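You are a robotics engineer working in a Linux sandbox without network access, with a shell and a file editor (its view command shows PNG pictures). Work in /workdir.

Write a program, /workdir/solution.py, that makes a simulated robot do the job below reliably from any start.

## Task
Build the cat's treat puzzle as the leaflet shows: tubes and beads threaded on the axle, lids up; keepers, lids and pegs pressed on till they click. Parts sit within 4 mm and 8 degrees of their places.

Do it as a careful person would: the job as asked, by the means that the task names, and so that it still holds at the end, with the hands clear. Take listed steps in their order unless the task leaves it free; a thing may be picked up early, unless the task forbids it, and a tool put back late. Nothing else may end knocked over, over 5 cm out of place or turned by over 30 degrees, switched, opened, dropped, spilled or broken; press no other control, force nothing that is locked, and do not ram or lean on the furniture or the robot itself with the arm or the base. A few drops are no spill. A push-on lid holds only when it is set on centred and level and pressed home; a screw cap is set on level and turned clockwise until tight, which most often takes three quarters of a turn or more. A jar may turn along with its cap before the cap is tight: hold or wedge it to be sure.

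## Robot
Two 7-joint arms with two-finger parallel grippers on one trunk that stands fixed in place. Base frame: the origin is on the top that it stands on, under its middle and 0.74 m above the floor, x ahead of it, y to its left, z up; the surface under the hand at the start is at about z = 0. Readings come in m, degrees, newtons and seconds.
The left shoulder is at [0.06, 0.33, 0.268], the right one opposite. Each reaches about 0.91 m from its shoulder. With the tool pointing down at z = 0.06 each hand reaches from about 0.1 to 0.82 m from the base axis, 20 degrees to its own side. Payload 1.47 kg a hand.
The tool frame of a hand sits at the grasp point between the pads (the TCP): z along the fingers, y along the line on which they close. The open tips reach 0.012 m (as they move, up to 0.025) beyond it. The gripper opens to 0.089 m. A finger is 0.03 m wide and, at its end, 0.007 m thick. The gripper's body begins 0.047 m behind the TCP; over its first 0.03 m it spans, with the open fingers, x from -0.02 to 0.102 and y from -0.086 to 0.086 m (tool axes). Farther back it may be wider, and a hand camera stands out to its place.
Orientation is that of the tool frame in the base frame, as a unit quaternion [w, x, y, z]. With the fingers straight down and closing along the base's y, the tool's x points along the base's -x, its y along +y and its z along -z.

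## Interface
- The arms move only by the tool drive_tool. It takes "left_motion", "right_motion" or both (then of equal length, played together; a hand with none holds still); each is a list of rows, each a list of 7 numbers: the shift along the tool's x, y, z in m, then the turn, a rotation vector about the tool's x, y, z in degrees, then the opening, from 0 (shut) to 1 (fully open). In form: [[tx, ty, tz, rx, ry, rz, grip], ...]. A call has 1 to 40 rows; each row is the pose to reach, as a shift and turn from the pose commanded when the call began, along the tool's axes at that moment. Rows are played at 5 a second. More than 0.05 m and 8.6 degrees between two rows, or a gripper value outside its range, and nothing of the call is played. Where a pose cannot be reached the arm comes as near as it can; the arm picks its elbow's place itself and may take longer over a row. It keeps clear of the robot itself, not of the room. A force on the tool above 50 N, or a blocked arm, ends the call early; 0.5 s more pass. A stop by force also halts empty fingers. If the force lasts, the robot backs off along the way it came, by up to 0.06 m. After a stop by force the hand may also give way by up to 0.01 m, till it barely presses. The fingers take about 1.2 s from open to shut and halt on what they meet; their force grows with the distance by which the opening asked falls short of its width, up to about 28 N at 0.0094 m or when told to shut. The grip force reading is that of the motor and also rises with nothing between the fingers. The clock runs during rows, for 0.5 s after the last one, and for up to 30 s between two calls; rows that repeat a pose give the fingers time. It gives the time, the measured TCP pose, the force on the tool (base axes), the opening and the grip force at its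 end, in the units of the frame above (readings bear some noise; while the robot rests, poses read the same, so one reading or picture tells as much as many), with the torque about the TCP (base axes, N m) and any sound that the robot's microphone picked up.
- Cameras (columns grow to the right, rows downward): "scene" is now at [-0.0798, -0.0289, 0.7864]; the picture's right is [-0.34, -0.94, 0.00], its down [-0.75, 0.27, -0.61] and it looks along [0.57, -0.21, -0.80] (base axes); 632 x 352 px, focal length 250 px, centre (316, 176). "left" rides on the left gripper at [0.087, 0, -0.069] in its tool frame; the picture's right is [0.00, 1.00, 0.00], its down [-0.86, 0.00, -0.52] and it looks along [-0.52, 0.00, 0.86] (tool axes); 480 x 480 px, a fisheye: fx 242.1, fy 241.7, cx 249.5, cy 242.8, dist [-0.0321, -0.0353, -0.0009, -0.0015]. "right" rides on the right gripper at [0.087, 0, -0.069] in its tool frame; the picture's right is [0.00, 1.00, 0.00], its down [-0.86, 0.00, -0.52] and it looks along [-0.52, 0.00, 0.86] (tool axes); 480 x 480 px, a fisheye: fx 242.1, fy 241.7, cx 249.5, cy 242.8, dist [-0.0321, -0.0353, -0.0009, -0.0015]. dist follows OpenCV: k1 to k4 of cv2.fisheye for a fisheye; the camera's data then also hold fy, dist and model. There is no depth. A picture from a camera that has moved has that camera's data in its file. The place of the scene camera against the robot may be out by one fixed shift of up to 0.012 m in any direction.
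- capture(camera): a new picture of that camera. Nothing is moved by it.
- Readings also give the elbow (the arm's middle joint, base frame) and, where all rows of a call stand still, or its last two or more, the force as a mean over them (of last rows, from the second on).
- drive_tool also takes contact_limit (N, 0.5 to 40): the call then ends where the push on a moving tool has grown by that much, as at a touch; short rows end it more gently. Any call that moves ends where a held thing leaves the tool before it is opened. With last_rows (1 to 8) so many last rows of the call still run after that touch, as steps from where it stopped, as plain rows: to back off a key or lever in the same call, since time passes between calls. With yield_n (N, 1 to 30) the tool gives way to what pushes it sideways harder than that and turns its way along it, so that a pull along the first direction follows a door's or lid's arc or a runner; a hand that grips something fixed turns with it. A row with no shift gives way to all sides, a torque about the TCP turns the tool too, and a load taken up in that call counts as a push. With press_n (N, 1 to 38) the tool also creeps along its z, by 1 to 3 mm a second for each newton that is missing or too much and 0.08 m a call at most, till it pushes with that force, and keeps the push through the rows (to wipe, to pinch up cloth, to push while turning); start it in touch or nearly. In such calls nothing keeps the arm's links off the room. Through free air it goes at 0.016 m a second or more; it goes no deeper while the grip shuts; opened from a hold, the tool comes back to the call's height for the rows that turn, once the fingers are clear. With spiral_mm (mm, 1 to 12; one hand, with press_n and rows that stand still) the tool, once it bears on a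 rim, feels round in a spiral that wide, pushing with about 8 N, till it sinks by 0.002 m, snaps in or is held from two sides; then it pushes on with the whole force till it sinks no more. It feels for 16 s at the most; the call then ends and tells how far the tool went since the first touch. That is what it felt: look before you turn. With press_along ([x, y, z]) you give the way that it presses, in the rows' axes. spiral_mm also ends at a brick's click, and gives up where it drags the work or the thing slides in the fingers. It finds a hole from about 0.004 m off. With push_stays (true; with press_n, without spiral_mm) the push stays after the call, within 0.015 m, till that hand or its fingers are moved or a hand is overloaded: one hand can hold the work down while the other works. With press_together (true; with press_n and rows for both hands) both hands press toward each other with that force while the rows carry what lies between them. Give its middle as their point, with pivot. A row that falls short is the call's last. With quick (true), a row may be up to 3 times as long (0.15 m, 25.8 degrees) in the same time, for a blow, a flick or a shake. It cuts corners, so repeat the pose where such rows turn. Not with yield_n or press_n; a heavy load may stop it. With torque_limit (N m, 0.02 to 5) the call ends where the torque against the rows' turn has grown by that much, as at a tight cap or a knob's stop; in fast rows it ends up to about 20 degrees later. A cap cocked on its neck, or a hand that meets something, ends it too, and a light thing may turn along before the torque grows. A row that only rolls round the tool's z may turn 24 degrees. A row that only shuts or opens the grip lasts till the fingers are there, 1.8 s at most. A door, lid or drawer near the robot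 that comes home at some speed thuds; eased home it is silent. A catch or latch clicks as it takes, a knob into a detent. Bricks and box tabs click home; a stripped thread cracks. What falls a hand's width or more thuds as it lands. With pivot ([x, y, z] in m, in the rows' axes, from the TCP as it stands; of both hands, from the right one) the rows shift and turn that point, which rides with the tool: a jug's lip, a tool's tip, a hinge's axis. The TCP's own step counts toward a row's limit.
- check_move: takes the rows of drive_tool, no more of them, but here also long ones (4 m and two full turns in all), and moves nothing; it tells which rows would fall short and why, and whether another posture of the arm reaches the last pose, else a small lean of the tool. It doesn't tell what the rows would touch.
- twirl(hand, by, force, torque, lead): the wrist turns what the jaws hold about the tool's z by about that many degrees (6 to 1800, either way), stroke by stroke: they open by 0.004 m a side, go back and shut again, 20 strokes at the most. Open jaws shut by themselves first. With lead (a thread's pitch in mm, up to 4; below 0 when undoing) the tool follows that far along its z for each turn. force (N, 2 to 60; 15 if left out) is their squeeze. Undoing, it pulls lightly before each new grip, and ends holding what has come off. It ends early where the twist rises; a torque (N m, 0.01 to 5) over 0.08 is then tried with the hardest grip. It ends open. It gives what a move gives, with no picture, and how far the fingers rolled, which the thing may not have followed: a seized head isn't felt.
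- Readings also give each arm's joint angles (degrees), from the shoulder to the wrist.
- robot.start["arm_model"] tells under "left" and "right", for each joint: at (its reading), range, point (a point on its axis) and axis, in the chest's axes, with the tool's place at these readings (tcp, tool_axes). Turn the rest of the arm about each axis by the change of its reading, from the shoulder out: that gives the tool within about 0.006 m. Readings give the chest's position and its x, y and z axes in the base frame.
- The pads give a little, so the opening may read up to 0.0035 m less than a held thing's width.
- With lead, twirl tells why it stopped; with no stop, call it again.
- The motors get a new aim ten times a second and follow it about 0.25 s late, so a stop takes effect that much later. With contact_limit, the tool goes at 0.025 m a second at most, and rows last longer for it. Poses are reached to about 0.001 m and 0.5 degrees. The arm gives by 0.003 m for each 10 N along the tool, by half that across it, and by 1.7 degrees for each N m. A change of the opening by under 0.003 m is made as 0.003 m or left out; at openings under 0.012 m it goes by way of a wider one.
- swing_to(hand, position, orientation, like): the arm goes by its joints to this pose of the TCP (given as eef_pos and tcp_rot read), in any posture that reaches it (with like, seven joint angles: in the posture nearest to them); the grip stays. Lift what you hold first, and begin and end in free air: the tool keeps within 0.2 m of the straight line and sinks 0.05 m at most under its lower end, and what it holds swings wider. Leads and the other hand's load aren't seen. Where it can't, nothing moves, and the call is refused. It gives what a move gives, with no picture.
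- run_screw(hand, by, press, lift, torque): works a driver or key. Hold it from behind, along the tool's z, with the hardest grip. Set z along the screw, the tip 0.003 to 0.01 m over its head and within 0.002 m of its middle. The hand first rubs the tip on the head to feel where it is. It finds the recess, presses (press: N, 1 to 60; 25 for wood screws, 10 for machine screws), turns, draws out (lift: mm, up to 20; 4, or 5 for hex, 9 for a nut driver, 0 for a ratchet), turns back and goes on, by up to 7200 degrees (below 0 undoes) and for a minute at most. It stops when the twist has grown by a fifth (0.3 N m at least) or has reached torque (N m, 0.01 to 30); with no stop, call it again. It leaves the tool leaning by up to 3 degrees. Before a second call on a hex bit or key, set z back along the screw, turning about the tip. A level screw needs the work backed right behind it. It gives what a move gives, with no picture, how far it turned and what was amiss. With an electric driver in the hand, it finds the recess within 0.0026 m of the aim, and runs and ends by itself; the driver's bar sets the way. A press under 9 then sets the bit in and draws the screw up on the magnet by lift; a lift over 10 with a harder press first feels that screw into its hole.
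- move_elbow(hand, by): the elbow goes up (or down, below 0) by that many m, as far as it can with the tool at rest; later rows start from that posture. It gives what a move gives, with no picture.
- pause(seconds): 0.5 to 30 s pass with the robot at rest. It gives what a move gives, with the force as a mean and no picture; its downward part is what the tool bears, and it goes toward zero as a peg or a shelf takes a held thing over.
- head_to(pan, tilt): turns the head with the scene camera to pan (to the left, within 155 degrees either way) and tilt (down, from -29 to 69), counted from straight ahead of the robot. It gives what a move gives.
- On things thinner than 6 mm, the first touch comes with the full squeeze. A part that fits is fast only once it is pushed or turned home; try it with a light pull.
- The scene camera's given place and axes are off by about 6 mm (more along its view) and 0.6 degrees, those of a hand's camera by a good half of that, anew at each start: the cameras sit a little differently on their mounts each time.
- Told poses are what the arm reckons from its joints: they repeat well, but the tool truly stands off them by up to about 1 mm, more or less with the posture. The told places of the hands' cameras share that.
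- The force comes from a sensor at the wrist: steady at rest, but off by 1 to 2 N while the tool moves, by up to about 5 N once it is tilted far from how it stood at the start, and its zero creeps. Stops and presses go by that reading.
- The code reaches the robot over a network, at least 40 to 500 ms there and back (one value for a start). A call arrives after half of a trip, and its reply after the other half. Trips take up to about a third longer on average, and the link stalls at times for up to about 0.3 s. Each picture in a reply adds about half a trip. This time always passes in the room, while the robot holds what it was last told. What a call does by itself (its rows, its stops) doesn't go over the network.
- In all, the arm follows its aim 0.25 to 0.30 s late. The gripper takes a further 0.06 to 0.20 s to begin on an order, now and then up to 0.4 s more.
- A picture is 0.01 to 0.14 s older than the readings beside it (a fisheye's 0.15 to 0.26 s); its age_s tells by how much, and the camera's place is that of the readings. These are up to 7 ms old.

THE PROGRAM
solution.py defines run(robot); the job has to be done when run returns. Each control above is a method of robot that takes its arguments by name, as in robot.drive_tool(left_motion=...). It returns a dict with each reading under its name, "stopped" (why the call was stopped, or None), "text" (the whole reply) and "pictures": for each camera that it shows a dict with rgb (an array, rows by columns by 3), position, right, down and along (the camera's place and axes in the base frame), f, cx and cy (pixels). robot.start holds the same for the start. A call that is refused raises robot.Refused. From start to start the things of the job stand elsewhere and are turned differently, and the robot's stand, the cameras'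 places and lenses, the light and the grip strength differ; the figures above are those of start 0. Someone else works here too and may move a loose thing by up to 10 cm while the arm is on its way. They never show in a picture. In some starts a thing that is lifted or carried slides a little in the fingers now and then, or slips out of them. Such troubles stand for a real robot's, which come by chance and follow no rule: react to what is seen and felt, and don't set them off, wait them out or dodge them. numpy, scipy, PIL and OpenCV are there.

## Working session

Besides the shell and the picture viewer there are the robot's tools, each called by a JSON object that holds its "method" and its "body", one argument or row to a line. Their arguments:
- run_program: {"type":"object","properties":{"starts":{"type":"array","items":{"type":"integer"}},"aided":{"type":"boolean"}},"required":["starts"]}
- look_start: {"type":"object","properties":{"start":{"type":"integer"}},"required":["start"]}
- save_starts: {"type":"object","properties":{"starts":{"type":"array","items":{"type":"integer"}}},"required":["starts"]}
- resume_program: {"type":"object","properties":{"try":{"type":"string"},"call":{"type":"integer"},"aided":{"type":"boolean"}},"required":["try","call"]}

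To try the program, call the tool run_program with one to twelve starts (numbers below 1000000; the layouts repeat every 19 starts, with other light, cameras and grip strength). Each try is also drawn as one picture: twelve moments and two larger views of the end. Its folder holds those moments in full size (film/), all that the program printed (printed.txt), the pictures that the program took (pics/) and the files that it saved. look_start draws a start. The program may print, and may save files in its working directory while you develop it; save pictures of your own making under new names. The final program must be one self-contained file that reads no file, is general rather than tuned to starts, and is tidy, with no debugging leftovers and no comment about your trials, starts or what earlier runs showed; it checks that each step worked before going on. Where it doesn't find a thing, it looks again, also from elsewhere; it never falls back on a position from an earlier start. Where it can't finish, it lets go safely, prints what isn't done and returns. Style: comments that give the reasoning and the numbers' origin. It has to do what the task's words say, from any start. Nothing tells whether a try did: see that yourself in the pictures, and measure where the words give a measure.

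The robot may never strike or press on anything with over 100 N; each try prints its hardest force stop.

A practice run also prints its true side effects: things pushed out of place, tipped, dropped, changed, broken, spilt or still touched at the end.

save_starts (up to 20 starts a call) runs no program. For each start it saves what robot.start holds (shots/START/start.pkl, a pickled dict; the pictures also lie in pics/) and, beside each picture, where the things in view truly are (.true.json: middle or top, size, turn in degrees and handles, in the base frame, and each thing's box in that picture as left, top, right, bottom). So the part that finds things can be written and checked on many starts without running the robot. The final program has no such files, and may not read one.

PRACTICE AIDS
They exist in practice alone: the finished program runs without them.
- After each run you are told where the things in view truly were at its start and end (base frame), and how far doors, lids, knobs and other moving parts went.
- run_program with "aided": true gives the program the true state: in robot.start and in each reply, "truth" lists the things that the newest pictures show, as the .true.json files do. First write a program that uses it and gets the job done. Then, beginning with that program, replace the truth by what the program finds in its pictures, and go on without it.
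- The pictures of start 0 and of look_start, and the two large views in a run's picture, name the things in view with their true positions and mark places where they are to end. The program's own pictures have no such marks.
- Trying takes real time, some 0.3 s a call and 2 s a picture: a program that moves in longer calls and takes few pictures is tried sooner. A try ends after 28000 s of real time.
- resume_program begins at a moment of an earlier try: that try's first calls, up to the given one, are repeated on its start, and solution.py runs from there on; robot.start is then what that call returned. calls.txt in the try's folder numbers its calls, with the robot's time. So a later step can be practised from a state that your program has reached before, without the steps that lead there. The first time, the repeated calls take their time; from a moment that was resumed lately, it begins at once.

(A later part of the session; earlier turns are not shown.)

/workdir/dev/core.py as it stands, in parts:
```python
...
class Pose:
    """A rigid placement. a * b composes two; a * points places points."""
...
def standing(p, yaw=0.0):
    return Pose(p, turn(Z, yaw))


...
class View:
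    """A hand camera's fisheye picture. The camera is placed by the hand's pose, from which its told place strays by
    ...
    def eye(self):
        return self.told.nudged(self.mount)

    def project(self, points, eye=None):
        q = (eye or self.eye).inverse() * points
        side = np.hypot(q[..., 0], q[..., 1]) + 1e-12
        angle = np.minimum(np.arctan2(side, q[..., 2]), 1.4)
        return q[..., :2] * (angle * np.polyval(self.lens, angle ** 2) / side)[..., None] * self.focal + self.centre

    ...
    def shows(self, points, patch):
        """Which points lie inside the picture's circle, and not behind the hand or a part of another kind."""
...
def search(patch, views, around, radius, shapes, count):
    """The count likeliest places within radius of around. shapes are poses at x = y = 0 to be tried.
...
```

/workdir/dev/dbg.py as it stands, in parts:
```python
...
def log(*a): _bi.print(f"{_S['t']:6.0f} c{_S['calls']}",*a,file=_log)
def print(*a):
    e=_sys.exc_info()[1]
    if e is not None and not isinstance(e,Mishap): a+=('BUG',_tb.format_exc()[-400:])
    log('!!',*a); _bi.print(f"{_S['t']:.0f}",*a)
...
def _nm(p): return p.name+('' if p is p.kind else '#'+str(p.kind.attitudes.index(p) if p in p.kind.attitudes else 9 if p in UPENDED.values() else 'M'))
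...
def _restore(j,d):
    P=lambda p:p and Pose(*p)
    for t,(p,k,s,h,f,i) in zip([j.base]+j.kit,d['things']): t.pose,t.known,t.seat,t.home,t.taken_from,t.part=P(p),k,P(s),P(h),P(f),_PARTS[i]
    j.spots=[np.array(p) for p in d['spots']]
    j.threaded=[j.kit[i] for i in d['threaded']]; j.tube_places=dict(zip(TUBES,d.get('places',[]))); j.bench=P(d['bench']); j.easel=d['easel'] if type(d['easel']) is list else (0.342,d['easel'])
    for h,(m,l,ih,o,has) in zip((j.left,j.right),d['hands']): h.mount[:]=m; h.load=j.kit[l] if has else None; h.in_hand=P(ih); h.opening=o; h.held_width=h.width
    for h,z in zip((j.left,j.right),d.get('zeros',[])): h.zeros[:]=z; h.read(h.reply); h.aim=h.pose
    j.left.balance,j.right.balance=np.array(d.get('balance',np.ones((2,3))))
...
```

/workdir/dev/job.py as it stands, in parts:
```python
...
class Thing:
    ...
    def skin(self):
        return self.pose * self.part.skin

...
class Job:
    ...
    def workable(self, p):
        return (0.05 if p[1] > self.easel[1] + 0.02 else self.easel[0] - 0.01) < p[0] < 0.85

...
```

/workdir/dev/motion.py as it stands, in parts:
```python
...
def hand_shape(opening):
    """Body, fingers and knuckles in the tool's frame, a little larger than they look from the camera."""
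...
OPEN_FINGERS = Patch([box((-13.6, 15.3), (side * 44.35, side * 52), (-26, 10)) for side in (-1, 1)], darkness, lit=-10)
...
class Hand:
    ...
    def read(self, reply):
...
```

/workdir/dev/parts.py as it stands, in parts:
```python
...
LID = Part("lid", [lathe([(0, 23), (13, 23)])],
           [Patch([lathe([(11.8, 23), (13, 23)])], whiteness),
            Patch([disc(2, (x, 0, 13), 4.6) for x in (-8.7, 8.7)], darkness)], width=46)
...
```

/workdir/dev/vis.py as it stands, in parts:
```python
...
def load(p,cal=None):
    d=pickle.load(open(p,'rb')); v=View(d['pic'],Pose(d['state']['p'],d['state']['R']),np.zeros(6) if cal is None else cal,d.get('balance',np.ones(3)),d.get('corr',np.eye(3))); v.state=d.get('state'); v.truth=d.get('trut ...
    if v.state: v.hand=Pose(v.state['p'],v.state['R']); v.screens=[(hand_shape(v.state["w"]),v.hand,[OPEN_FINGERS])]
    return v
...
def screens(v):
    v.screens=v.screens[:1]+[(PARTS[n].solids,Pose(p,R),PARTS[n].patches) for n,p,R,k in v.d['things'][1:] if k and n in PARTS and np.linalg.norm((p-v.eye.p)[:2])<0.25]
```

{"method": "run_program", "body": {
  "starts": [1007,5003,17021,48211,90017,230006,777777],
  "aided": true
}}

```text
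start 1007: the program ran to its end; ended at 2150 s after 1001 calls; force stops 0; side effects: none; picture: runs/074_start1007/film.png
truly, at the start (base frame, m): cat puzzle base middle [0.542, -0.225, 0.021], turned 108.0 degrees; upright middle [0.454, -0.643, 0.072], turned 94.0 degrees; upright middle [0.534, -0.638, 0.072], turned -86.0 degrees; axle middle [0.548, 0.026, 0.023], turned 5.0 degrees; orange treat tube middle [0.541, 0.106, 0.052], turned 95.0 degrees; green treat tube middle [0.442, 0.097, 0.052], turned 95.0 degrees; purple treat tube middle [0.641, 0.115, 0.052], turned 95.0 degrees; spacer bead middle [0.644, -0.64, 0.018], turned 94.0 degrees; spacer bead middle [0.64, -0.581, 0.018], turned 94.0 degrees; paw cup middle [0.635, -0.491, 0.025], turned 94.0 degrees; axle keeper middle [0.45, -0.573, 0.016], turned 94.0 degrees; axle keeper middle [0.529, -0.568, 0.016], turned 94.0 degrees; tube lid middle [0.633, 0.204, 0.015], turned 95.0 degrees; tube lid middle [0.534, 0.196, 0.015], turned 95.0 degrees; tube lid middle [0.434, 0.187, 0.015], turned 95.0 degrees; maze peg middle [0.436, -0.519, 0.03], turned 94.0 degrees
truly, at the end (base frame, m): cat puzzle base middle [0.542, -0.225, 0.021], turned 108.0 degrees; upright middle [0.531, -0.349, 0.079], turned 108.0 degrees; upright middle [0.459, -0.132, 0.079], turned -72.0 degrees; orange treat tube middle [0.518, -0.311, 0.104], turned 108.0 degrees; green treat tube middle [0.495, -0.24, 0.104], turned 108.0 degrees; purple treat tube middle [0.471, -0.168, 0.104], turned 108.0 degrees; spacer bead middle [0.507, -0.275, 0.124], turned -162.0 degrees; spacer bead middle [0.483, -0.204, 0.124], turned -162.0 degrees; paw cup middle [0.634, -0.491, 0.025], turned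 94.0 degrees; axle keeper middle [0.459, -0.132, 0.144], turned 108.0 degrees; axle keeper middle [0.531, -0.349, 0.144], turned 108.0 degrees; tube lid middle [0.633, 0.204, 0.015], turned 95.0 degrees; tube lid middle [0.534, 0.196, 0.015], turned 95.0 degrees; tube lid middle [0.304, 0.19, 0.007], turned -16.0 degrees; maze peg middle [0.436, -0.518, 0.03], turned 94.0 degrees; maze peg middle [0.452, -0.465, 0.03], turned 94.0 degrees
672 thread_bead: the bead slipped out of the fingers
753 thread_bead: the bead had to be moved first
1274 turn_over
1357 fit_lid: the lid didn't stay as it was set down
1385 turn_over
1462 fit_lid: the lid didn't stay as it was set down
1490 turn_over
1541 fit_lid: the lid slipped out of the fingers
1628 fit_lid: the lid didn't stay as it was set down
1886 fit_lid: not found: lid
2142 fit_lid: not found: lid
2150 CAP BUG look(hand, pose)
           ~~~~~~~~~^^^^^^^^^^^^
  File "solution.py", line 1145, in look
    view = hand.picture()
  File "solution.py", line 2049, in _picture
    r=h.robot.capture(camera=h.side); pic=r['pictures'][h.side]; _S['pics']+=1; j=_S['job']; label=_who()
  File "solution.py", line 2042, in _call
    if _S['calls']>CAP: raise _Cap()
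                        ^^^^^^^^^^^^
<run_path>._Cap

2150 end 1001 calls 185 pics

start 5003: the program ran to its end; ended at 2151 s after 1001 calls; force stops 0; side effects: cz peg0 is still touched; picture: runs/074_start5003/film.png
truly, at the start (base frame, m): cat puzzle base middle [0.495, -0.232, 0.021], turned 86.0 degrees; upright middle [0.455, -0.633, 0.072], turned 93.0 degrees; upright middle [0.534, -0.629, 0.072], turned -87.0 degrees; axle middle [0.549, 0.039, 0.023], turned 3.0 degrees; orange treat tube middle [0.545, 0.119, 0.052], turned 93.0 degrees; green treat tube middle [0.445, 0.114, 0.052], turned 93.0 degrees; purple treat tube middle [0.645, 0.124, 0.052], turned 93.0 degrees; spacer bead middle [0.645, -0.634, 0.018], turned 93.0 degrees; spacer bead middle [0.642, -0.574, 0.018], turned 93.0 degrees; paw cup middle [0.637, -0.484, 0.025], turned 93.0 degrees; axle keeper middle [0.451, -0.563, 0.016], turned 93.0 degrees; axle keeper middle [0.531, -0.559, 0.016], turned 93.0 degrees; tube lid middle [0.64, 0.214, 0.015], turned 93.0 degrees; tube lid middle [0.54, 0.209, 0.015], turned 93.0 degrees; tube lid middle [0.44, 0.203, 0.015], turned 93.0 degrees; maze peg middle [0.438, -0.509, 0.03], turned 93.0 degrees
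truly, at the end (base frame, m): cat puzzle base middle [0.495, -0.232, 0.021], turned 86.0 degrees; upright middle [0.437, -0.342, 0.079], turned 86.0 degrees; upright middle [0.454, -0.113, 0.079], turned -94.0 degrees; orange treat tube middle [0.44, -0.302, 0.104], turned 86.0 degrees; green treat tube middle [0.446, -0.227, 0.104], turned 86.0 degrees; purple treat tube middle [0.451, -0.151, 0.104], turned 86.0 degrees; spacer bead middle [0.449, -0.19, 0.124], turned -4.0 degrees; spacer bead middle [0.443, -0.265, 0.124], turned -4.0 degrees; paw cup middle [0.637, -0.484, 0.025], turned 93.0 degrees; axle keeper middle [0.454, -0.113, 0.144], turned 86.0 degrees; axle keeper middle [0.437, -0.342, 0.144], turned 86.0 degrees; tube lid middle [0.451, -0.151, 0.148], turned 86.0 degrees; tube lid middle [0.446, -0.227, 0.148], turned 86.0 degrees; tube lid middle [0.44, -0.302, 0.148], turned -94.0 degrees; maze peg middle [0.526, -0.306, 0.044], turned 89.0 degrees; maze peg middle [0.455, -0.455, 0.03], turned 93.0 degrees
1096 turn_over
1171 fit_lid: the lid didn't stay as it was set down
1198 turn_over
1272 fit_lid: the lid didn't stay as it was set down
1300 turn_over
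1375 fit_lid: the lid didn't stay as it was set down
1403 turn_over
1478 fit_lid: the lid didn't stay as it was set down
1507 turn_over
1581 fit_lid: the lid didn't stay as it was set down
1909 turn_over
2151 CAP BUG ^^^^^^^^^^^^^
  File "solution.py", line 904, in drive
    return self.read(self.robot.drive_tool(**{self.side + "_motion": np.array(rows).tolist()}, **options))
                     ~~~~~~~~~~~~~~~~~~~~~^^^^^^^^^^^^^^^^^^^^^^^^^^^^^^^^^^^^^^^^^^^^^^^^^^^^^^^^^^^^^^^
  File "solution.py", line 2042, in _call
    if _S['calls']>CAP: raise _Cap()
                        ^^^^^^^^^^^^
<run_path>._Cap

2151 end 1001 calls 141 pics

start 17021: the program ran to its end; ended at 2363 s after 1001 calls; force stops 0; side effects: cz lid0 is still touched; picture: runs/074_start17021/film.png
truly, at the start (base frame, m): cat puzzle base middle [0.522, -0.225, 0.021], turned 89.0 degrees; upright middle [0.445, -0.635, 0.072], turned 90.0 degrees; upright middle [0.525, -0.635, 0.072], turned -90.0 degrees; axle middle [0.583, 0.045, 0.023], turned 2.0 degrees; orange treat tube middle [0.58, 0.125, 0.052], turned 92.0 degrees; green treat tube middle [0.48, 0.121, 0.052], turned 92.0 degrees; purple treat tube middle [0.68, 0.128, 0.052], turned 92.0 degrees; spacer bead middle [0.635, -0.645, 0.018], turned 90.0 degrees; spacer bead middle [0.635, -0.585, 0.018], turned 90.0 degrees; paw cup middle [0.635, -0.495, 0.025], turned 90.0 degrees; axle keeper middle [0.445, -0.565, 0.016], turned 90.0 degrees; axle keeper middle [0.525, -0.565, 0.016], turned 90.0 degrees; tube lid middle [0.677, 0.218, 0.015], turned 92.0 degrees; tube lid middle [0.577, 0.215, 0.015], turned 92.0 degrees; tube lid middle [0.477, 0.211, 0.015], turned 92.0 degrees; maze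 peg middle [0.435, -0.51, 0.03], turned 90.0 degrees
truly, at the end (base frame, m): cat puzzle base middle [0.522, -0.225, 0.021], turned 89.0 degrees; upright middle [0.471, -0.339, 0.079], turned 89.0 degrees; upright middle [0.474, -0.109, 0.079], turned -91.0 degrees; orange treat tube middle [0.472, -0.3, 0.104], turned 89.0 degrees; green treat tube middle [0.473, -0.224, 0.104], turned 89.0 degrees; purple treat tube middle [0.474, -0.149, 0.104], turned 89.0 degrees; spacer bead middle [0.472, -0.262, 0.124], turned -1.0 degrees; spacer bead middle [0.473, -0.187, 0.124], turned -1.0 degrees; paw cup middle [0.635, -0.495, 0.025], turned 90.0 degrees; axle keeper middle [0.474, -0.109, 0.144], turned 89.0 degrees; axle keeper middle [0.471, -0.339, 0.144], turned 89.0 degrees; tube lid middle [0.679, 0.109, 0.092], turned -92.0 degrees; tube lid middle [0.473, -0.224, 0.148], turned -91.0 degrees; tube lid middle [0.472, -0.3, 0.148], turned 89.0 degrees; maze peg middle [0.435, -0.51, 0.03], turned 90.0 degrees; maze peg middle [0.455, -0.458, 0.03], turned 90.0 degrees
364 thread_tube: the axle slipped out of the fingers
1584 turn_over
1667 fit_lid: the lid didn't stay as it was set down
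1698 turn_over
1784 fit_lid: the lid didn't stay as it was set down
1814 turn_over
1901 fit_lid: the lid didn't stay as it was set down
1948 turn_over
2036 fit_lid: the lid didn't stay as it was set down
2067 turn_over
2150 fit_lid: the lid didn't stay as it was set down
2181 turn_over
2264 fit_lid: the lid didn't stay as it was set down
2295 turn_over
2362 CAP BUG ^^^^^^^^^^^^^
  File "solution.py", line 904, in drive
    return self.read(self.robot.drive_tool(**{self.side + "_motion": np.array(rows).tolist()}, **options))
                     ~~~~~~~~~~~~~~~~~~~~~^^^^^^^^^^^^^^^^^^^^^^^^^^^^^^^^^^^^^^^^^^^^^^^^^^^^^^^^^^^^^^^
  File "solution.py", line 2042, in _call
    if _S['calls']>CAP: raise _Cap()
                        ^^^^^^^^^^^^
<run_path>._Cap

2362 end 1001 calls 146 pics

start 48211: the program ran to its end; ended at 1996 s after 1001 calls; force stops 0; side effects: none; picture: runs/074_start48211/film.png
truly, at the start (base frame, m): cat puzzle base middle [0.517, -0.2, 0.021], turned 94.0 degrees; upright middle [0.445, -0.635, 0.072], turned 90.0 degrees; upright middle [0.525, -0.635, 0.072], turned -90.0 degrees; axle middle [0.547, 0.021, 0.023], turned -1.0 degrees; orange treat tube middle [0.548, 0.101, 0.052], turned 89.0 degrees; green treat tube middle [0.448, 0.102, 0.052], turned 89.0 degrees; purple treat tube middle [0.648, 0.1, 0.052], turned 89.0 degrees; spacer bead middle [0.635, -0.645, 0.018], turned 90.0 degrees; spacer bead middle [0.635, -0.585, 0.018], turned 90.0 degrees; paw cup middle [0.635, -0.495, 0.025], turned 90.0 degrees; axle keeper middle [0.445, -0.565, 0.016], turned 90.0 degrees; axle keeper middle [0.525, -0.565, 0.016], turned 90.0 degrees; tube lid middle [0.649, 0.19, 0.015], turned 89.0 degrees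; tube lid middle [0.549, 0.191, 0.015], turned 89.0 degrees; tube lid middle [0.449, 0.192, 0.015], turned 89.0 degrees; maze peg middle [0.435, -0.51, 0.03], turned 90.0 degrees
truly, at the end (base frame, m): 
1082 turn_over
1110 fit_lid: the lid is not where it seemed to be, or out of reach
1139 turn_over
1208 fit_lid: the lid didn't stay as it was set down
1234 turn_over
1266 fit_lid: the lid is not where it seemed to be, or out of reach
1293 turn_over
1320 fit_lid: the lid is not where it seemed to be, or out of reach
1348 turn_over
1417 fit_lid: the lid didn't stay as it was set down
1443 turn_over
1516 fit_lid: the lid didn't stay as it was set down
1543 turn_over
1616 fit_lid: the lid didn't stay as it was set down
1642 turn_over
1718 fit_lid: the lid didn't stay as it was set down
1744 turn_over
1818 fit_lid: the lid didn't stay as it was set down
1844 turn_over
1876 fit_lid: the lid is not where it seemed to be, or out of reach
1903 turn_over
1970 fit_lid: the lid didn't stay as it was set down
1996 turn_over
1996 CAP BUG ^^^^^^^^^^^^^
  File "solution.py", line 904, in drive
    return self.read(self.robot.drive_tool(**{self.side + "_motion": np.array(rows).tolist()}, **options))
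                     ~~~~~~~~~~~~~~~~~~~~~^^^^^^^^^^^^^^^^^^^^^^^^^^^^^^^^^^^^^^^^^^^^^^^^^^^^^^^^^^^^^^^
  File "solution.py", line 2042, in _call
    if _S['calls']>CAP: raise _Cap()
                        ^^^^^^^^^^^^
<run_path>._Cap

1996 end 1001 calls 153 pics

start 90017: the program ran to its end; ended at 2144 s after 1001 calls; force stops 0; side effects: cz lid2 is still touched; picture: runs/074_start90017/film.png
truly, at the start (base frame, m): cat puzzle base middle [0.531, -0.146, 0.021], turned 107.0 degrees; upright middle [0.445, -0.585, 0.072], turned 90.0 degrees; upright middle [0.525, -0.585, 0.072], turned -90.0 degrees; axle middle [0.584, 0.08, 0.023], turned 0.0 degrees; orange treat tube middle [0.584, 0.16, 0.052], turned 90.0 degrees; green treat tube middle [0.484, 0.16, 0.052], turned 90.0 degrees; purple treat tube middle [0.684, 0.16, 0.052], turned 90.0 degrees; spacer bead middle [0.635, -0.595, 0.018], turned 90.0 degrees; spacer bead middle [0.635, -0.535, 0.018], turned 90.0 degrees; paw cup middle [0.635, -0.445, 0.025], turned 90.0 degrees; axle keeper middle [0.445, -0.515, 0.016], turned 90.0 degrees; axle keeper middle [0.525, -0.515, 0.016], turned 90.0 degrees; tube lid middle [0.684, 0.25, 0.015], turned 90.0 degrees; tube lid middle [0.584, 0.25, 0.015], turned 90.0 degrees; tube lid middle [0.484, 0.25, 0.015], turned 90.0 degrees; maze peg middle [0.435, -0.46, 0.03], turned 90.0 degrees
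truly, at the end (base frame, m): cat puzzle base middle [0.531, -0.146, 0.021], turned 107.0 degrees; upright middle [0.516, -0.27, 0.079], turned 107.0 degrees; upright middle [0.45, -0.05, 0.079], turned -73.0 degrees; orange treat tube middle [0.505, -0.232, 0.104], turned 107.0 degrees; green treat tube middle [0.484, -0.16, 0.104], turned 107.0 degrees; purple treat tube middle [0.462, -0.088, 0.104], turned 107.0 degrees; spacer bead middle [0.494, -0.196, 0.124], turned 17.0 degrees; paw cup middle [0.635, -0.445, 0.025], turned 90.0 degrees; axle keeper middle [0.516, -0.27, 0.144], turned 107.0 degrees; axle keeper middle [0.45, -0.05, 0.144], turned 107.0 degrees; tube lid middle [0.684, 0.25, 0.015], turned 90.0 degrees; tube lid middle [0.584, 0.25, 0.015], turned 90.0 degrees; tube lid middle [0.472, 0.244, 0.096], turned 113.0 degrees; maze peg middle [0.435, -0.46, 0.03], turned 90.0 degrees; maze peg middle [0.455, -0.408, 0.03], turned 90.0 degrees; maze peg middle [0.495, -0.46, 0.03], turned 90.0 degrees
1192 turn_over
1266 fit_lid: the lid didn't stay as it was set down
1295 turn_over
1372 fit_lid: the lid didn't stay as it was set down
1403 turn_over
1482 fit_lid: the lid didn't stay as it was set down
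1512 turn_over
1527 fit_lid: the lid is not where it seemed to be, or out of reach
1557 turn_over
1638 fit_lid: the lid didn't stay as it was set down
1668 turn_over
1744 fit_lid: the lid didn't stay as it was set down
1774 turn_over
1851 fit_lid: the lid didn't stay as it was set down
1880 turn_over
1958 fit_lid: the lid didn't stay as it was set down
1986 turn_over
2062 fit_lid: the lid didn't stay as it was set down
2092 turn_over
2144 CAP BUG ^^^^^^^^^^^^^
  File "solution.py", line 904, in drive
    return self.read(self.robot.drive_tool(**{self.side + "_motion": np.array(rows).tolist()}, **options))
                     ~~~~~~~~~~~~~~~~~~~~~^^^^^^^^^^^^^^^^^^^^^^^^^^^^^^^^^^^^^^^^^^^^^^^^^^^^^^^^^^^^^^^
  File "solution.py", line 2042, in _call
    if _S['calls']>CAP: raise _Cap()
                        ^^^^^^^^^^^^
<run_path>._Cap

2144 end 1001 calls 150 pics

start 230006: the program ran to its end; ended at 2244 s after 1001 calls; force stops 0; side effects: none; picture: runs/074_start230006/film.png
truly, at the start (base frame, m): cat puzzle base middle [0.562, -0.209, 0.021], turned 75.0 degrees; upright middle [0.445, -0.635, 0.072], turned 90.0 degrees; upright middle [0.525, -0.635, 0.072], turned -90.0 degrees; axle middle [0.555, 0.037, 0.023], turned -3.0 degrees; orange treat tube middle [0.559, 0.117, 0.052], turned 87.0 degrees; green treat tube middle [0.459, 0.122, 0.052], turned 87.0 degrees; purple treat tube middle [0.659, 0.112, 0.052], turned 87.0 degrees; spacer bead middle [0.635, -0.645, 0.018], turned 90.0 degrees; spacer bead middle [0.635, -0.585, 0.018], turned 90.0 degrees; paw cup middle [0.635, -0.495, 0.025], turned 90.0 degrees; axle keeper middle [0.445, -0.565, 0.016], turned 90.0 degrees; axle keeper middle [0.525, -0.565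, 0.016], turned 90.0 degrees; tube lid middle [0.664, 0.202, 0.015], turned 87.0 degrees; tube lid middle [0.564, 0.207, 0.015], turned 87.0 degrees; tube lid middle [0.464, 0.212, 0.015], turned 87.0 degrees; maze peg middle [0.435, -0.51, 0.03], turned 90.0 degrees
truly, at the end (base frame, m): cat puzzle base middle [0.562, -0.209, 0.021], turned 75.0 degrees; upright middle [0.484, -0.307, 0.079], turned 75.0 degrees; upright middle [0.544, -0.085, 0.079], turned -105.0 degrees; orange treat tube middle [0.495, -0.269, 0.104], turned 75.0 degrees; green treat tube middle [0.514, -0.196, 0.104], turned 75.0 degrees; purple treat tube middle [0.534, -0.122, 0.104], turned 75.0 degrees; spacer bead middle [0.524, -0.159, 0.124], turned -15.0 degrees; spacer bead middle [0.504, -0.232, 0.124], turned -15.0 degrees; paw cup middle [0.635, -0.495, 0.025], turned 90.0 degrees; axle keeper middle [0.484, -0.308, 0.144], turned 75.0 degrees; axle keeper middle [0.544, -0.085, 0.144], turned 75.0 degrees; tube lid middle [0.664, 0.202, 0.015], turned 87.0 degrees; tube lid middle [0.564, 0.207, 0.015], turned 87.0 degrees; tube lid middle [0.534, 0.206, 0.024], turned -143.0 degrees; maze peg middle [0.435, -0.509, 0.03], turned 90.0 degrees; maze peg middle [0.455, -0.457, 0.03], turned 90.0 degrees
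1092 turn_over
1167 fit_lid: the lid didn't stay as it was set down
1240 turn_over
1312 fit_lid: the lid didn't stay as it was set down
1342 turn_over
1398 fit_lid: the lid slipped out of the fingers
1647 fit_lid: not found: lid
1946 fit_lid: not found: lid
2220 fit_lid: not found: lid
2244 CAP BUG ^^^^^^^^^^^^^
  File "solution.py", line 904, in drive
    return self.read(self.robot.drive_tool(**{self.side + "_motion": np.array(rows).tolist()}, **options))
                     ~~~~~~~~~~~~~~~~~~~~~^^^^^^^^^^^^^^^^^^^^^^^^^^^^^^^^^^^^^^^^^^^^^^^^^^^^^^^^^^^^^^^
  File "solution.py", line 2042, in _call
    if _S['calls']>CAP: raise _Cap()
                        ^^^^^^^^^^^^
<run_path>._Cap

2244 end 1001 calls 197 pics

start 777777: the program ran to its end; ended at 2215 s after 1001 calls; force stops 0; side effects: none; picture: runs/074_start777777/film.png
truly, at the start (base frame, m): cat puzzle base middle [0.514, -0.214, 0.021], turned 113.0 degrees; upright middle [0.445, -0.635, 0.072], turned 90.0 degrees; upright middle [0.525, -0.635, 0.072], turned -90.0 degrees; axle middle [0.547, 0.025, 0.023], turned 2.0 degrees; orange treat tube middle [0.543, 0.105, 0.052], turned 92.0 degrees; green treat tube middle [0.443, 0.101, 0.052], turned 92.0 degrees; purple treat tube middle [0.643, 0.109, 0.052], turned 92.0 degrees; spacer bead middle [0.635, -0.645, 0.018], turned 90.0 degrees; spacer bead middle [0.635, -0.585, 0.018], turned 90.0 degrees; paw cup middle [0.635, -0.495, 0.025], turned 90.0 degrees; axle keeper middle [0.445, -0.565, 0.016], turned 90.0 degrees; axle keeper middle [0.525, -0.565, 0.016], turned 90.0 degrees; tube lid middle [0.639, 0.199, 0.015], turned 92.0 degrees; tube lid middle [0.539, 0.195, 0.015], turned 92.0 degrees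; tube lid middle [0.44, 0.191, 0.015], turned 92.0 degrees; maze peg middle [0.435, -0.51, 0.03], turned 90.0 degrees
truly, at the end (base frame, m): cat puzzle base middle [0.514, -0.214, 0.021], turned 113.0 degrees; upright middle [0.511, -0.339, 0.079], turned 113.0 degrees; upright middle [0.423, -0.127, 0.079], turned -67.0 degrees; orange treat tube middle [0.496, -0.302, 0.104], turned 112.0 degrees; green treat tube middle [0.467, -0.233, 0.104], turned 112.0 degrees; purple treat tube middle [0.439, -0.163, 0.104], turned 112.0 degrees; spacer bead middle [0.482, -0.267, 0.124], turned 22.0 degrees; paw cup middle [0.635, -0.495, 0.025], turned 90.0 degrees; axle keeper middle [0.423, -0.127, 0.144], turned 112.0 degrees; axle keeper middle [0.511, -0.339, 0.144], turned 113.0 degrees; tube lid middle [0.639, 0.199, 0.015], turned 92.0 degrees; tube lid middle [0.539, 0.195, 0.015], turned 92.0 degrees; tube lid middle [0.311, 0.19, 0.007], turned -15.0 degrees; maze peg middle [0.435, -0.51, 0.03], turned 90.0 degrees; maze peg middle [0.455, -0.458, 0.03], turned 90.0 degrees; maze peg middle [0.495, -0.51, 0.03], turned 90.0 degrees
1171 turn_over
1247 fit_lid: the lid didn't stay as it was set down
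1332 fit_lid: the lid didn't stay as it was set down
1600 fit_lid: not found: lid
1868 fit_lid: not found: lid
2128 fit_lid: not found: lid
2214 CAP BUG ^^^^^^^^^^^^^
  File "solution.py", line 904, in drive
    return self.read(self.robot.drive_tool(**{self.side + "_motion": np.array(rows).tolist()}, **options))
                     ~~~~~~~~~~~~~~~~~~~~~^^^^^^^^^^^^^^^^^^^^^^^^^^^^^^^^^^^^^^^^^^^^^^^^^^^^^^^^^^^^^^^
  File "solution.py", line 2042, in _call
    if _S['calls']>CAP: raise _Cap()
                        ^^^^^^^^^^^^
<run_path>._Cap

2214 end 1001 calls 202 pics
```

```bash
cd /workdir/dev; ls ../runs/074_start90017/ck2* ../runs/074_start777777/ck2* ../runs/074_start5003/ck2*; ./lg 074_start90017 500 640 '!!|pick [lr]|ident|truth tube lid|grip|touch |fit check' 36 135
```

```text
../runs/074_start5003/ck20_c502.pkl
../runs/074_start5003/ck21_c814.pkl
../runs/074_start5003/ck22_c879.pkl
../runs/074_start5003/ck23_c966.pkl
../runs/074_start5003/ck24_c988.pkl
../runs/074_start777777/ck20_c495.pkl
../runs/074_start90017/ck20_c524.pkl
c504 fit check lid d [-0. -0.1 0. ] [0. 0. -2.6] m 0.87 vs truth [0.2 0.5 -0.5 -2. ]
c506 touch close_on<pick<take_by< short -0.0 [485.1 250.3 32.6] F [-0.4 0.6 -0.5]
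c507 grip 0.000 w 0.0456 F [-0.1 0.4 0. ] J [-10 15 20 137 -10 30 -74]
c509 touch set_down<turn_over<spi short 50.2 [484.1 250.4 33. ] F [-0.9 0.4 0.5]
c510 grip 0.064 w 0.0636 F [-0.4 0.2 -0.6] J [-10 14 19 137 -9 30 -68]
c511 pick left lid w 46 room 35.0 heading -86 lean 70 tips z 10.5 snags 0 [-0.6 8. 24.5]
c515 fit check lid d [0.2 0.4 0. ] [0. 0. 0.7] m 0.91 vs truth [0.3 -0.1 -0.5 -0.9]
c517 touch close_on<pick<turn_ove short -0.1 [483.9 258.4 32.4] F [-0.2 0.2 -0.3]
c518 grip 0.000 w 0.0452 F [-0.5 0. 0.1] J [-22 35 3 125 69 75 -160]
c522 touch turn_over<spill<hook short -0.4 [484. 250.4 83.6] F [-0.4 0.2 -0.3]
c523 grip 0.063 w 0.0632 F [-0.6 0. -0.5] J [-12 23 -5 129 68 75 28]
c529 truth tube lid [0.481, 0.301, 0.013] yaw 69.0 tilt 164
c532 identified lid#2 [481.6 299.2 7.5] 68 tilt 11
c540 identified lid#2 [481.7 298.7 8.1] 68 tilt 14
c540 fit check lid d [-0.4 -0.4 0. ] [0. 0. 0.6] m 0.99 vs truth [0.3 -0.2 -0.5 0.2]
c540 fit check lid d [-0.2 -1. 0. ] [0. 0. 0.] m 1.00 vs truth [0.5 -0.8 -0.5 -0.4]
c540 pick left lid#M w 46 room 4.7 heading -97 lean 20 tips z 3.9 snags 401 [0.9 7.9 28.4]
c547 touch close_on<pick<clear_ou short 0.6 [482.6 308.4 31.3] F [-0.2 0.1 -0.2]
c548 grip 0.000 w 0.0464 F [-0.3 0.2 -0.1] J [-2 15 -1 135 34 38 -128]
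c551 touch set_down<clear_out<sta short 51.7 [476.4 247.4 38.7] F [-0.6 0.1 -0.8]
c552 grip 0.064 w 0.0644 F [-0.5 0.2 -0.7] J [11 9 -2 147 -56 12 82]
c557 truth tube lid [0.485, 0.251, 0.015] yaw -172.0 tilt 180
c561 identified lid#2 [485.1 251.1 8. ] -175 tilt 0
c561 !! turn_over
c561 pick left lid#2 w 46 room 57.1 heading 5 lean 0 tips z 9.5 snags 641 [0. 0. 24.7]
c565 fit check lid d [-0.7 -0.4 0. ] [0. 0. -0.6] m 0.84 tilt 180 vs truth [-0.6 -0.3 -0.5 -3.1]
c567 touch close_on<pick<take_by< short -0.3 [484.1 250.9 32.4] F [-0.5 0.1 -0.6]
c568 grip 0.000 w 0.0456 F [-0.2 0. -0.5] J [21 14 -10 137 5 29 12]
c571 touch set_down<turn_over<sta short 49.8 [484.2 250.2 32.5] F [-0.8 -0.1 0.1]
c572 grip 0.064 w 0.0636 F [-0.6 -0.3 -0.5] J [12 14 -2 137 1 29 -76]
c573 pick left lid#2 w 46 room 34.8 heading -86 lean 70 tips z 10.5 snags 0 [-0.6 8. 24.5]
c577 fit check lid d [0.4 0.3 0. ] [0. 0. 1.8] m 0.61 tilt 180 vs truth [0.7 0.4 -0.5 -1.8]
c579 touch close_on<pick<turn_ove short 0.2 [483.3 258.4 32.7] F [-0.5 0. -0.6]
c580 grip 0.000 w 0.0452 F [-0.2 0.2 -0.6] J [-4 36 -17 126 77 84 -162]
c584 touch turn_over<stand_up<tak short 0.2 [484.2 251.5 84.2] F [-0.3 -0.2 -0.5]
c585 grip 0.063 w 0.0632 F [-0.7 0. -0.5] J [7 26 -26 128 73 83 26]
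... 20 more
```

```bash
cd /workdir/dev; ./lg 074_start777777 560 700 '!!|pick [lr]|ident|truth tube lid|find|spot' 30 135
```

```text
c572 truth tube lid [0.368, 0.203, 0.007] yaw 86.0 tilt 0
c576 find lid
c576 find lid#1
c576 find lid#2
c576 identified False [442.9 100.4 8. ] -106 tilt 0
c576 !! fit_lid: the lid didn't stay as it was set down
c580 pic 82 l overlook<sweep<track_down<find_again<stand_up<take<fit_lid
c583 pic 83 l overlook<sweep<track_down<find_again<stand_up<take<fit_lid
c583 find lid 1.00 t0 z0 [-0.1 -0.6 -0.5 -0.4] 1.00 t0 z8 [0.5 -0.1 -0.5 -0.1] 1.00 t0 z8 [0.3 0.2 -0.5 0.4]
c583 find lid#1 0.90 t64 z6 [1.3 0.5 1. -30.2] 0.89 t52 z6 [-0.4 -0.7 12.6 30.9] 0.88 t58 z7 [-0.5 -0.5 12. 28.4]
c583 find lid#2 1.00 t0 z8 [0.5 -0. -0.5 -67.3] 0.91 t0 z8 [0.4 0.3 -0.5 28.1] 0.90 t16 z6 [-0.3 -0.4 5.6 2.1]
c583 identified lid [367.9 202.4 0. ] 86 tilt 0
c587 pic 84 l overlook<examine<track_down<find_again<stand_up<take<fit_lid
c591 pic 85 l overlook<examine<track_down<find_again<stand_up<take<fit_lid
c591 find lid 1.00 t0 z0 [-0.2 -0.6 -0.5 -0.5] 0.99 t0 z0 [-0.2 -0.6 -0.5 -0.9]
c591 find lid#1 0.68 t69 z6 [-0.3 -0.1 7.3 19.2] 0.56 t45 z5 [1.7 0.3 14.1 -85.8] 0.46 t37 z4 [1.6 1.6 15.3 -15.2]
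c591 find lid#2 0.75 t19 z7 [-0.5 -0.5 6.6 -1.2] 0.74 t19 z7 [-0.5 -0.5 6.6 -1.2]
c591 identified lid [367.8 202.4 0. ] 85 tilt 0
c591 pick right lid#M w 46 room 3.9 heading 160 lean 0 tips z 1.5 snags 276 [0. 0. 24.7]
c601 spot right lid#M [311. 190. 0.] 60 heading 60 for
c612 truth tube lid [0.311, 0.19, 0.007] yaw -15.0 tilt 0
c616 find lid 0.97 t0 z0 [0.4 -0.7 -0.5 3.6] 0.97 t0 z0 [0.4 -0.7 -0.5 3.9]
c616 find lid#1 0.59 t0 z0 [8.3 6.8 16. 55.6]
c616 find lid#2 0.91 t0 z0 [0.3 -0.7 -0.5 -28.7] 0.91 t0 z0 [0.3 -0.7 -0.5 -27.8]
c616 identified False [311. 190. 0.] 60 tilt 0
c616 !! fit_lid: the lid didn't stay as it was set down
c620 pic 89 l overlook<sweep<track_down<find_again<stand_up<take<fit_lid
c623 pic 90 l overlook<sweep<track_down<find_again<stand_up<take<fit_lid
c623 find lid 1.00 t0 z8 [0.3 0.2 -0.5 0.6] 0.97 t0 z0 [0.5 0.2 -0.5 0.8] 0.97 t0 z0 [0.5 0.2 -0.5 0.8]
c623 find lid#1 0.90 t56 z5 [0.5 0.2 11.3 37.8] 0.90 t57 z5 [0.6 0.2 10.9 56.6] 0.90 t56 z5 [1.3 -0.2 3.2 74.7]
... 68 more
```

```bash
cd /workdir/dev; for s in 1007 5003 17021 48211 90017 230006 777777; do echo "== $s $(grep -h BENCH ../runs/074_start$s/log.txt | sed 's/np.float64//g; s/\([0-9]\.[0-9]\{3\}\)[0-9]*/\1/g' | cut -c12-)"; python - <<E
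import re
L=open('../runs/074_start$s/log.txt').read().splitlines(); out=[]; rel=None; ms=[]; flat=False
for l in L:
    if 'lean 70' in l: flat='#2' in l
    if flat and 'fit check' in l: ms.append(re.search(r' m (\S+)',l)[1]); flat=False
    m=re.search(r'touch turn_over<(\w+).*short \S+ \[\s*(\S+)\s+(\S+)',l)
    if m: rel=(m[1][:2],float(m[2]),float(m[3])); continue
    m=re.search(r'truth tube lid \[(\S+), (\S+), \S+\] yaw \S+ tilt (\S+)',l)
    if m and rel: out.append(f'{rel[0]}({float(m[1])*1000-rel[1]:.0f},{float(m[2])*1000-rel[2]:.0f})t{m[3]}'); rel=None
print(*out,'| m',*ms)
E
done; grep -n "workable" job.py
```

```text
== 1007  BENCH [305. 190.   0.] ((0.320), (-0.035))
sp(-12,105)t180 st(22,72)t180 st(19,74)t180 | m 0.65 0.67 0.68
== 5003  BENCH [313. 190.   0.] ((0.340), (-0.003))
sp(12,52)t180 st(17,74)t180 st(58,51)t180 st(8,68)t180 st(15,71)t180 st(8,35)t90 sp(9,34)t180 st(-5,23)t0 | m 0.68 0.84 0.82 0.89 0.81 0.78
== 17021  BENCH [340. 190.   0.] ((0.373), (0.009))
sp(16,77)t0 sp(18,14)t180 st(3,76)t180 | m 0.66 0.62 0.63 0.66 0.66 0.70 0.66
== 48211  BENCH [321. 190.   0.] ((0.328), (-0.021))
sp(6,47)t162 st(6,85)t180 st(10,84)t180 st(25,86)t180 st(11,77)t180 | m 0.97 0.65 1.00 0.99 0.68 0.60 0.64 0.62 0.69 0.97 0.66
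== 90017  BENCH [340. 242.   0.] ((0.328), (0.058))
sp(-3,51)t164 st(-4,88)t180 st(-10,72)t180 st(-92,124)t180 st(-10,85)t180 st(-10,77)t180 st(16,73)t180 st(-6,82)t180 | m 0.61 0.59 0.62 0.62 0.61 0.63 0.58 0.62 0.61
== 230006  BENCH [335. 190.   0.] ((0.357), (-0.011))
sp(2,28)t180 st(-22,85)t180 st(-11,95)t180 | m 0.59 0.79 0.64
== 777777  BENCH [311. 190.   0.] ((0.340), (0.010))
sp(43,26)t90 st(-75,102)t0 | m 0.70
89:    def workable(self, p):
264:                if match > 0.7 and self.workable(pose.p) and vacant(part, pose)]
```

```bash
cd /workdir/dev; python - <<'E'
import pickle,numpy as np
np.set_printoptions(precision=3,suppress=True)
d=pickle.load(open('../runs/074_start777777/v088.pkl','rb')); print(d['label'])
for n,p,R,k in d['things']:
    if k and p[1]>0: print(n,p)
E
grep -n -A42 "def hang_axle" job.py; ./lg 074_start230006 640 720 '!!|ident|find lid' 12 125
```

```text
overlook<examine<make_sure<clear_out<take_by<take<fit_lid
lid#M [0.311 0.19  0.   ]
lid [0.54  0.195 0.008]
lid [0.639 0.199 0.008]
912:    def hang_axle(self):
913-        seat = Pose(SOCKET[1] * Y + (AXLE_HEIGHT - 0.0005) * Z - HUB)
914-        if not self.train.known:
915-            self.track_down(self.train)
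916-            self.space_tubes(0.075)
917-        self.take(self.right, self.train, self.bench.yaw)
918-        # The tubes hang 64 mm below the axle, so the base is first checked while they are still above the uprights.
919-        self.carry_over(seat, 0.07)
920-        self.lower(seat, 0.024, 0.005)
921-        self.settle(self.train, seat)
922-
923-    def measure_tubes(self, hand):
924-        """Their places along the axle, whether that hangs in the uprights or lies in the tubes on the top."""
925-        train = self.train
926-        if train.seat:
927-            views = [self.look(hand, looking(train.pose * (HUB - 0.03 * Y), 0.2, self.base.pose.yaw - 90))]
928-            self.check_base(hand, views[0])
929-        else:
930-            views = self.examine(train)
931-        for (part, place), patch in zip(TUBES.items(), TRAIN.patches):
932-            pose, match = likeliest(refine([patch], views, train.pose * Pose(out * place * X), (4, 0.5, 0.5, 3, 0, 0),
933-                                           train.pose * Pose(HUB)) for out in np.arange(0, 0.04, 0.01))
934-            if match < 0.4:
935-                raise Mishap(f"the {part.name} is not to be seen on the axle")
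936-            self.tube_places[part] = 0.075 * place + (train.pose.inverse() * (pose * HUB))[0]
937-
938-    def space_tubes(self, pitch):
939-        """Slide the tube that is furthest from its place, until all are within 2 mm."""
940-        train = self.train
941-        hand = self.right if train.seat else self.free_hands(train)[0]
942-        for _ in range(5):
943-            self.measure_tubes(hand)
944-            part = max(TUBES, key=lambda part: abs(TUBES[part] * pitch - self.tube_places[part]))
945-            by = TUBES[part] * pitch - self.tube_places[part]
946-            if abs(by) < 0.002:
947-                return
948-            thing = Thing(part, train.pose * Pose(self.tube_places[part] * X))
949-            grasps = [tool(thing.pose.p + 0.075 * Z, thing.pose.yaw + half) for half in (0, 180)]
950-            grasp, hand.opening = min(grasps, key=lambda grasp: abs(hand.roll(grasp) - 20)), 0.058
951-            self.travel(hand, grasp.shifted(0.06 * Z))
952-            self.close_on(hand, thing, grasp)
953-            hand.steer(hand.aim.shifted(by * train.pose.R[:, 0]))
954-            self.let_go(hand)
c659 !! fit_lid: the lid slipped out of the fingers
c667 find lid 1.00 t0 z8 [1. -0.1 -0.5 0.7] 0.89 t2 z9 [1.4 0.1 0.9 0.3] 0.62 t3 z22 tilt 153 [-0.6 0.3 4.6 -0.4]
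c667 find lid#1 0.86 t32 z4 [0.9 -0.3 8.9 -85.6] 0.85 t41 z4 [1.2 0.1 6.6 -83.1] 0.69 t55 z16 tilt 153 [-0.3 0.2 4.9 -28.5]
c667 find lid#2 1.00 t0 z8 [1.1 -0.2 -0.5 -88.4] 1.00 t0 z8 [1.1 -0.3 -0.5 41.5] 0.73 t0 z15 [0.2 -0.3 6.5 -2. ]
c667 identified False [462.3 190. 119.3] -88 tilt 135
c673 find lid 1.00 t0 z8 [0.8 -0.2 -0.5 -0.6] 0.78 t0 z8 [1.7 0. -0.5 -0.8] 0.68 t10 z20 tilt 153 [-0.1 0.5 2.7 1.3]
c673 find lid#1 0.87 t21 z2 [10.4 0.1 8.3 -82.8] 0.83 t64 z9 [1.7 -0.4 3.7 -35.1] 0.71 t56 z17 tilt 153 [-0.9 0.1 5.6 -36.9]
c673 find lid#2 0.90 t0 z8 [0.9 -0.4 -0.5 40.1] 0.89 t18 z13 [1.9 -0.1 4.1 4.4] 0.76 t32 z12 [1.3 0.2 2.8 -25.4]
c673 identified lid#1 [516.4 215.3 16.7] 0 tilt 56
c681 find lid 0.50 t10 z18 tilt 153 [2. -0. -0. -6.7] 0.49 t0 z15 tilt 153 [1.6 -0.3 -2.5 8.7] 0.47 t20 z18 tilt 153 [1.5 -0.
c681 find lid#1 0.59 t61 z14 tilt 153 [1.9 -0. 1.2 -49.5] 0.56 t51 z11 tilt 153 [2. -0. 1.5 -38.9]
c681 find lid#2 0.67 t25 z20 tilt 153 [1. -0. 2.2 0. ] 0.67 t25 z20 tilt 153 [1. -0. 2.2 0.2] 0.66 t24 z20 tilt 153 [1. -0. 2
... 25 more
```

```bash
cd /workdir/dev; grep -n -A14 "def shows" core.py; cat > t102.py <<'E'
import pickle,glob,numpy as np,os,sys
os.makedirs('/tmp/fk',exist_ok=True); os.chdir('/tmp/fk')
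exec(''.join(open('/workdir/dev/'+f).read() for f in('core.py','parts.py','motion.py','job.py','dbg.py')))
np.set_printoptions(precision=3,suppress=True,linewidth=200)
run='/workdir/runs/074_start777777'
st=pickle.load(open('/workdir/shots/100/start.pkl','rb'))
class R: start=st
j=Job(R); _restore(j,pickle.load(open(glob.glob(run+'/ck20*')[0],'rb')))
pose=standing((0.311,0.19,0),-15); core=pose*(0.7*LID.skin+0.3*LID.skin.mean(0))
_bi.print(j.workable(pose.p),[(_nm(t.part),t.pose.p) for t in j.kit if t.known and t.pose.p[1]>0])
for n in (87,88,89,90):
    d=pickle.load(open(f'{run}/v{n:03d}.pkl','rb')); h=Pose(d['state']['p'],d['state']['R']); v=View(d['pic'],h,d['mount'],d['balance'],d['corr']); v.screens.append((hand_shape(d['state']['w']),h,[OPEN_FINGERS]))
    _bi.print(n,v.shows(core,None).mean(),v.project(pose.p),v.eye.p,[(a,b) for a,b,c,k in d['things'] if k and b[1]>-0.05])
E
python t102.py; ./lg 074_start777777 617 720 '!!|identified|find lid ' 10 125
```

```text
228:    def shows(self, points, patch):
229-        """Which points lie inside the picture's circle, and not behind the hand or a part of another kind."""
230-        eye = self.eye
231-        pixels = self.project(points, eye)
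232-        shown = (np.linalg.norm(pixels - self.centre, axis=1) < 232) & (abs(pixels - 239.5) < 235).all(1)
233-        for solids, pose, patches in self.screens:
234-            back = pose.inverse()
235-            for solid in () if patch in patches else solids:
236-                shown &= ~solid.blocks(back * eye.p, back * points, 1.0)
237-        return shown
238-
239-
240-def hsv(rgb):
241-    h = cv2.cvtColor(rgb.reshape(-1, 1, 3) / np.float32(255), cv2.COLOR_RGB2HSV).reshape(rgb.shape)
242-    return h[..., 0], h[..., 1], h[..., 2]
True [('lid', array([0.54 , 0.195, 0.008])), ('lid', array([0.639, 0.199, 0.008]))]
87 0.13178294573643412 [346.291 296.973] [0.413 0.233 0.215] [('lid#M', array([0.311, 0.19 , 0.   ])), ('lid', array([0.54 , 0.195, 0.008])), ('lid', array([0.639, 0.199, 0.008]))]
88 0.47674418604651164 [362.268 288.276] [0.438 0.27  0.211] [('lid#M', array([0.311, 0.19 , 0.   ])), ('lid', array([0.54 , 0.195, 0.008])), ('lid', array([0.639, 0.199, 0.008]))]
89 1.0 [269.524 275.749] [0.368 0.184 0.335] [('lid', array([0.54 , 0.195, 0.008])), ('lid', array([0.639, 0.199, 0.008]))]
90 1.0 [327.318 282.3  ] [0.406 0.282 0.335] [('lid', array([0.54 , 0.195, 0.008])), ('lid', array([0.639, 0.199, 0.008]))]
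c623 find lid 1.00 t0 z8 [0.3 0.2 -0.5 0.6] 0.97 t0 z0 [0.5 0.2 -0.5 0.8] 0.97 t0 z0 [0.5 0.2 -0.5 0.8]
c623 identified lid [311.5 190.2 0. ] -14 tilt 0
c631 find lid 0.97 t0 z0 [0.4 -0.6 -0.5 3. ] 0.97 t0 z0 [0.5 -0.6 -0.5 3.8]
c631 identified False [311.5 190.2 0. ] -14 tilt 0
c637 find lid 1.00 t0 z0 [0.6 0.2 -0.5 -0.6] 1.00 t0 z8 [0.3 0.2 -0.5 -0.1] 1.00 t0 z0 [0.7 0.2 -0.5 0.2]
c637 identified lid [311.6 190.2 0. ] 164 tilt 0
c645 find lid 0.97 t0 z0 [0.4 -0.8 -0.5 3.5] 0.97 t0 z0 [0.4 -0.8 -0.5 3.6]
c645 identified False [311.6 190.2 0. ] 164 tilt 0
c651 find lid 0.99 t0 z0 [0.9 0.1 -0.5 -0.3]
c651 identified lid [311.9 190.1 0. ] 165 tilt 0
... 16 more
```

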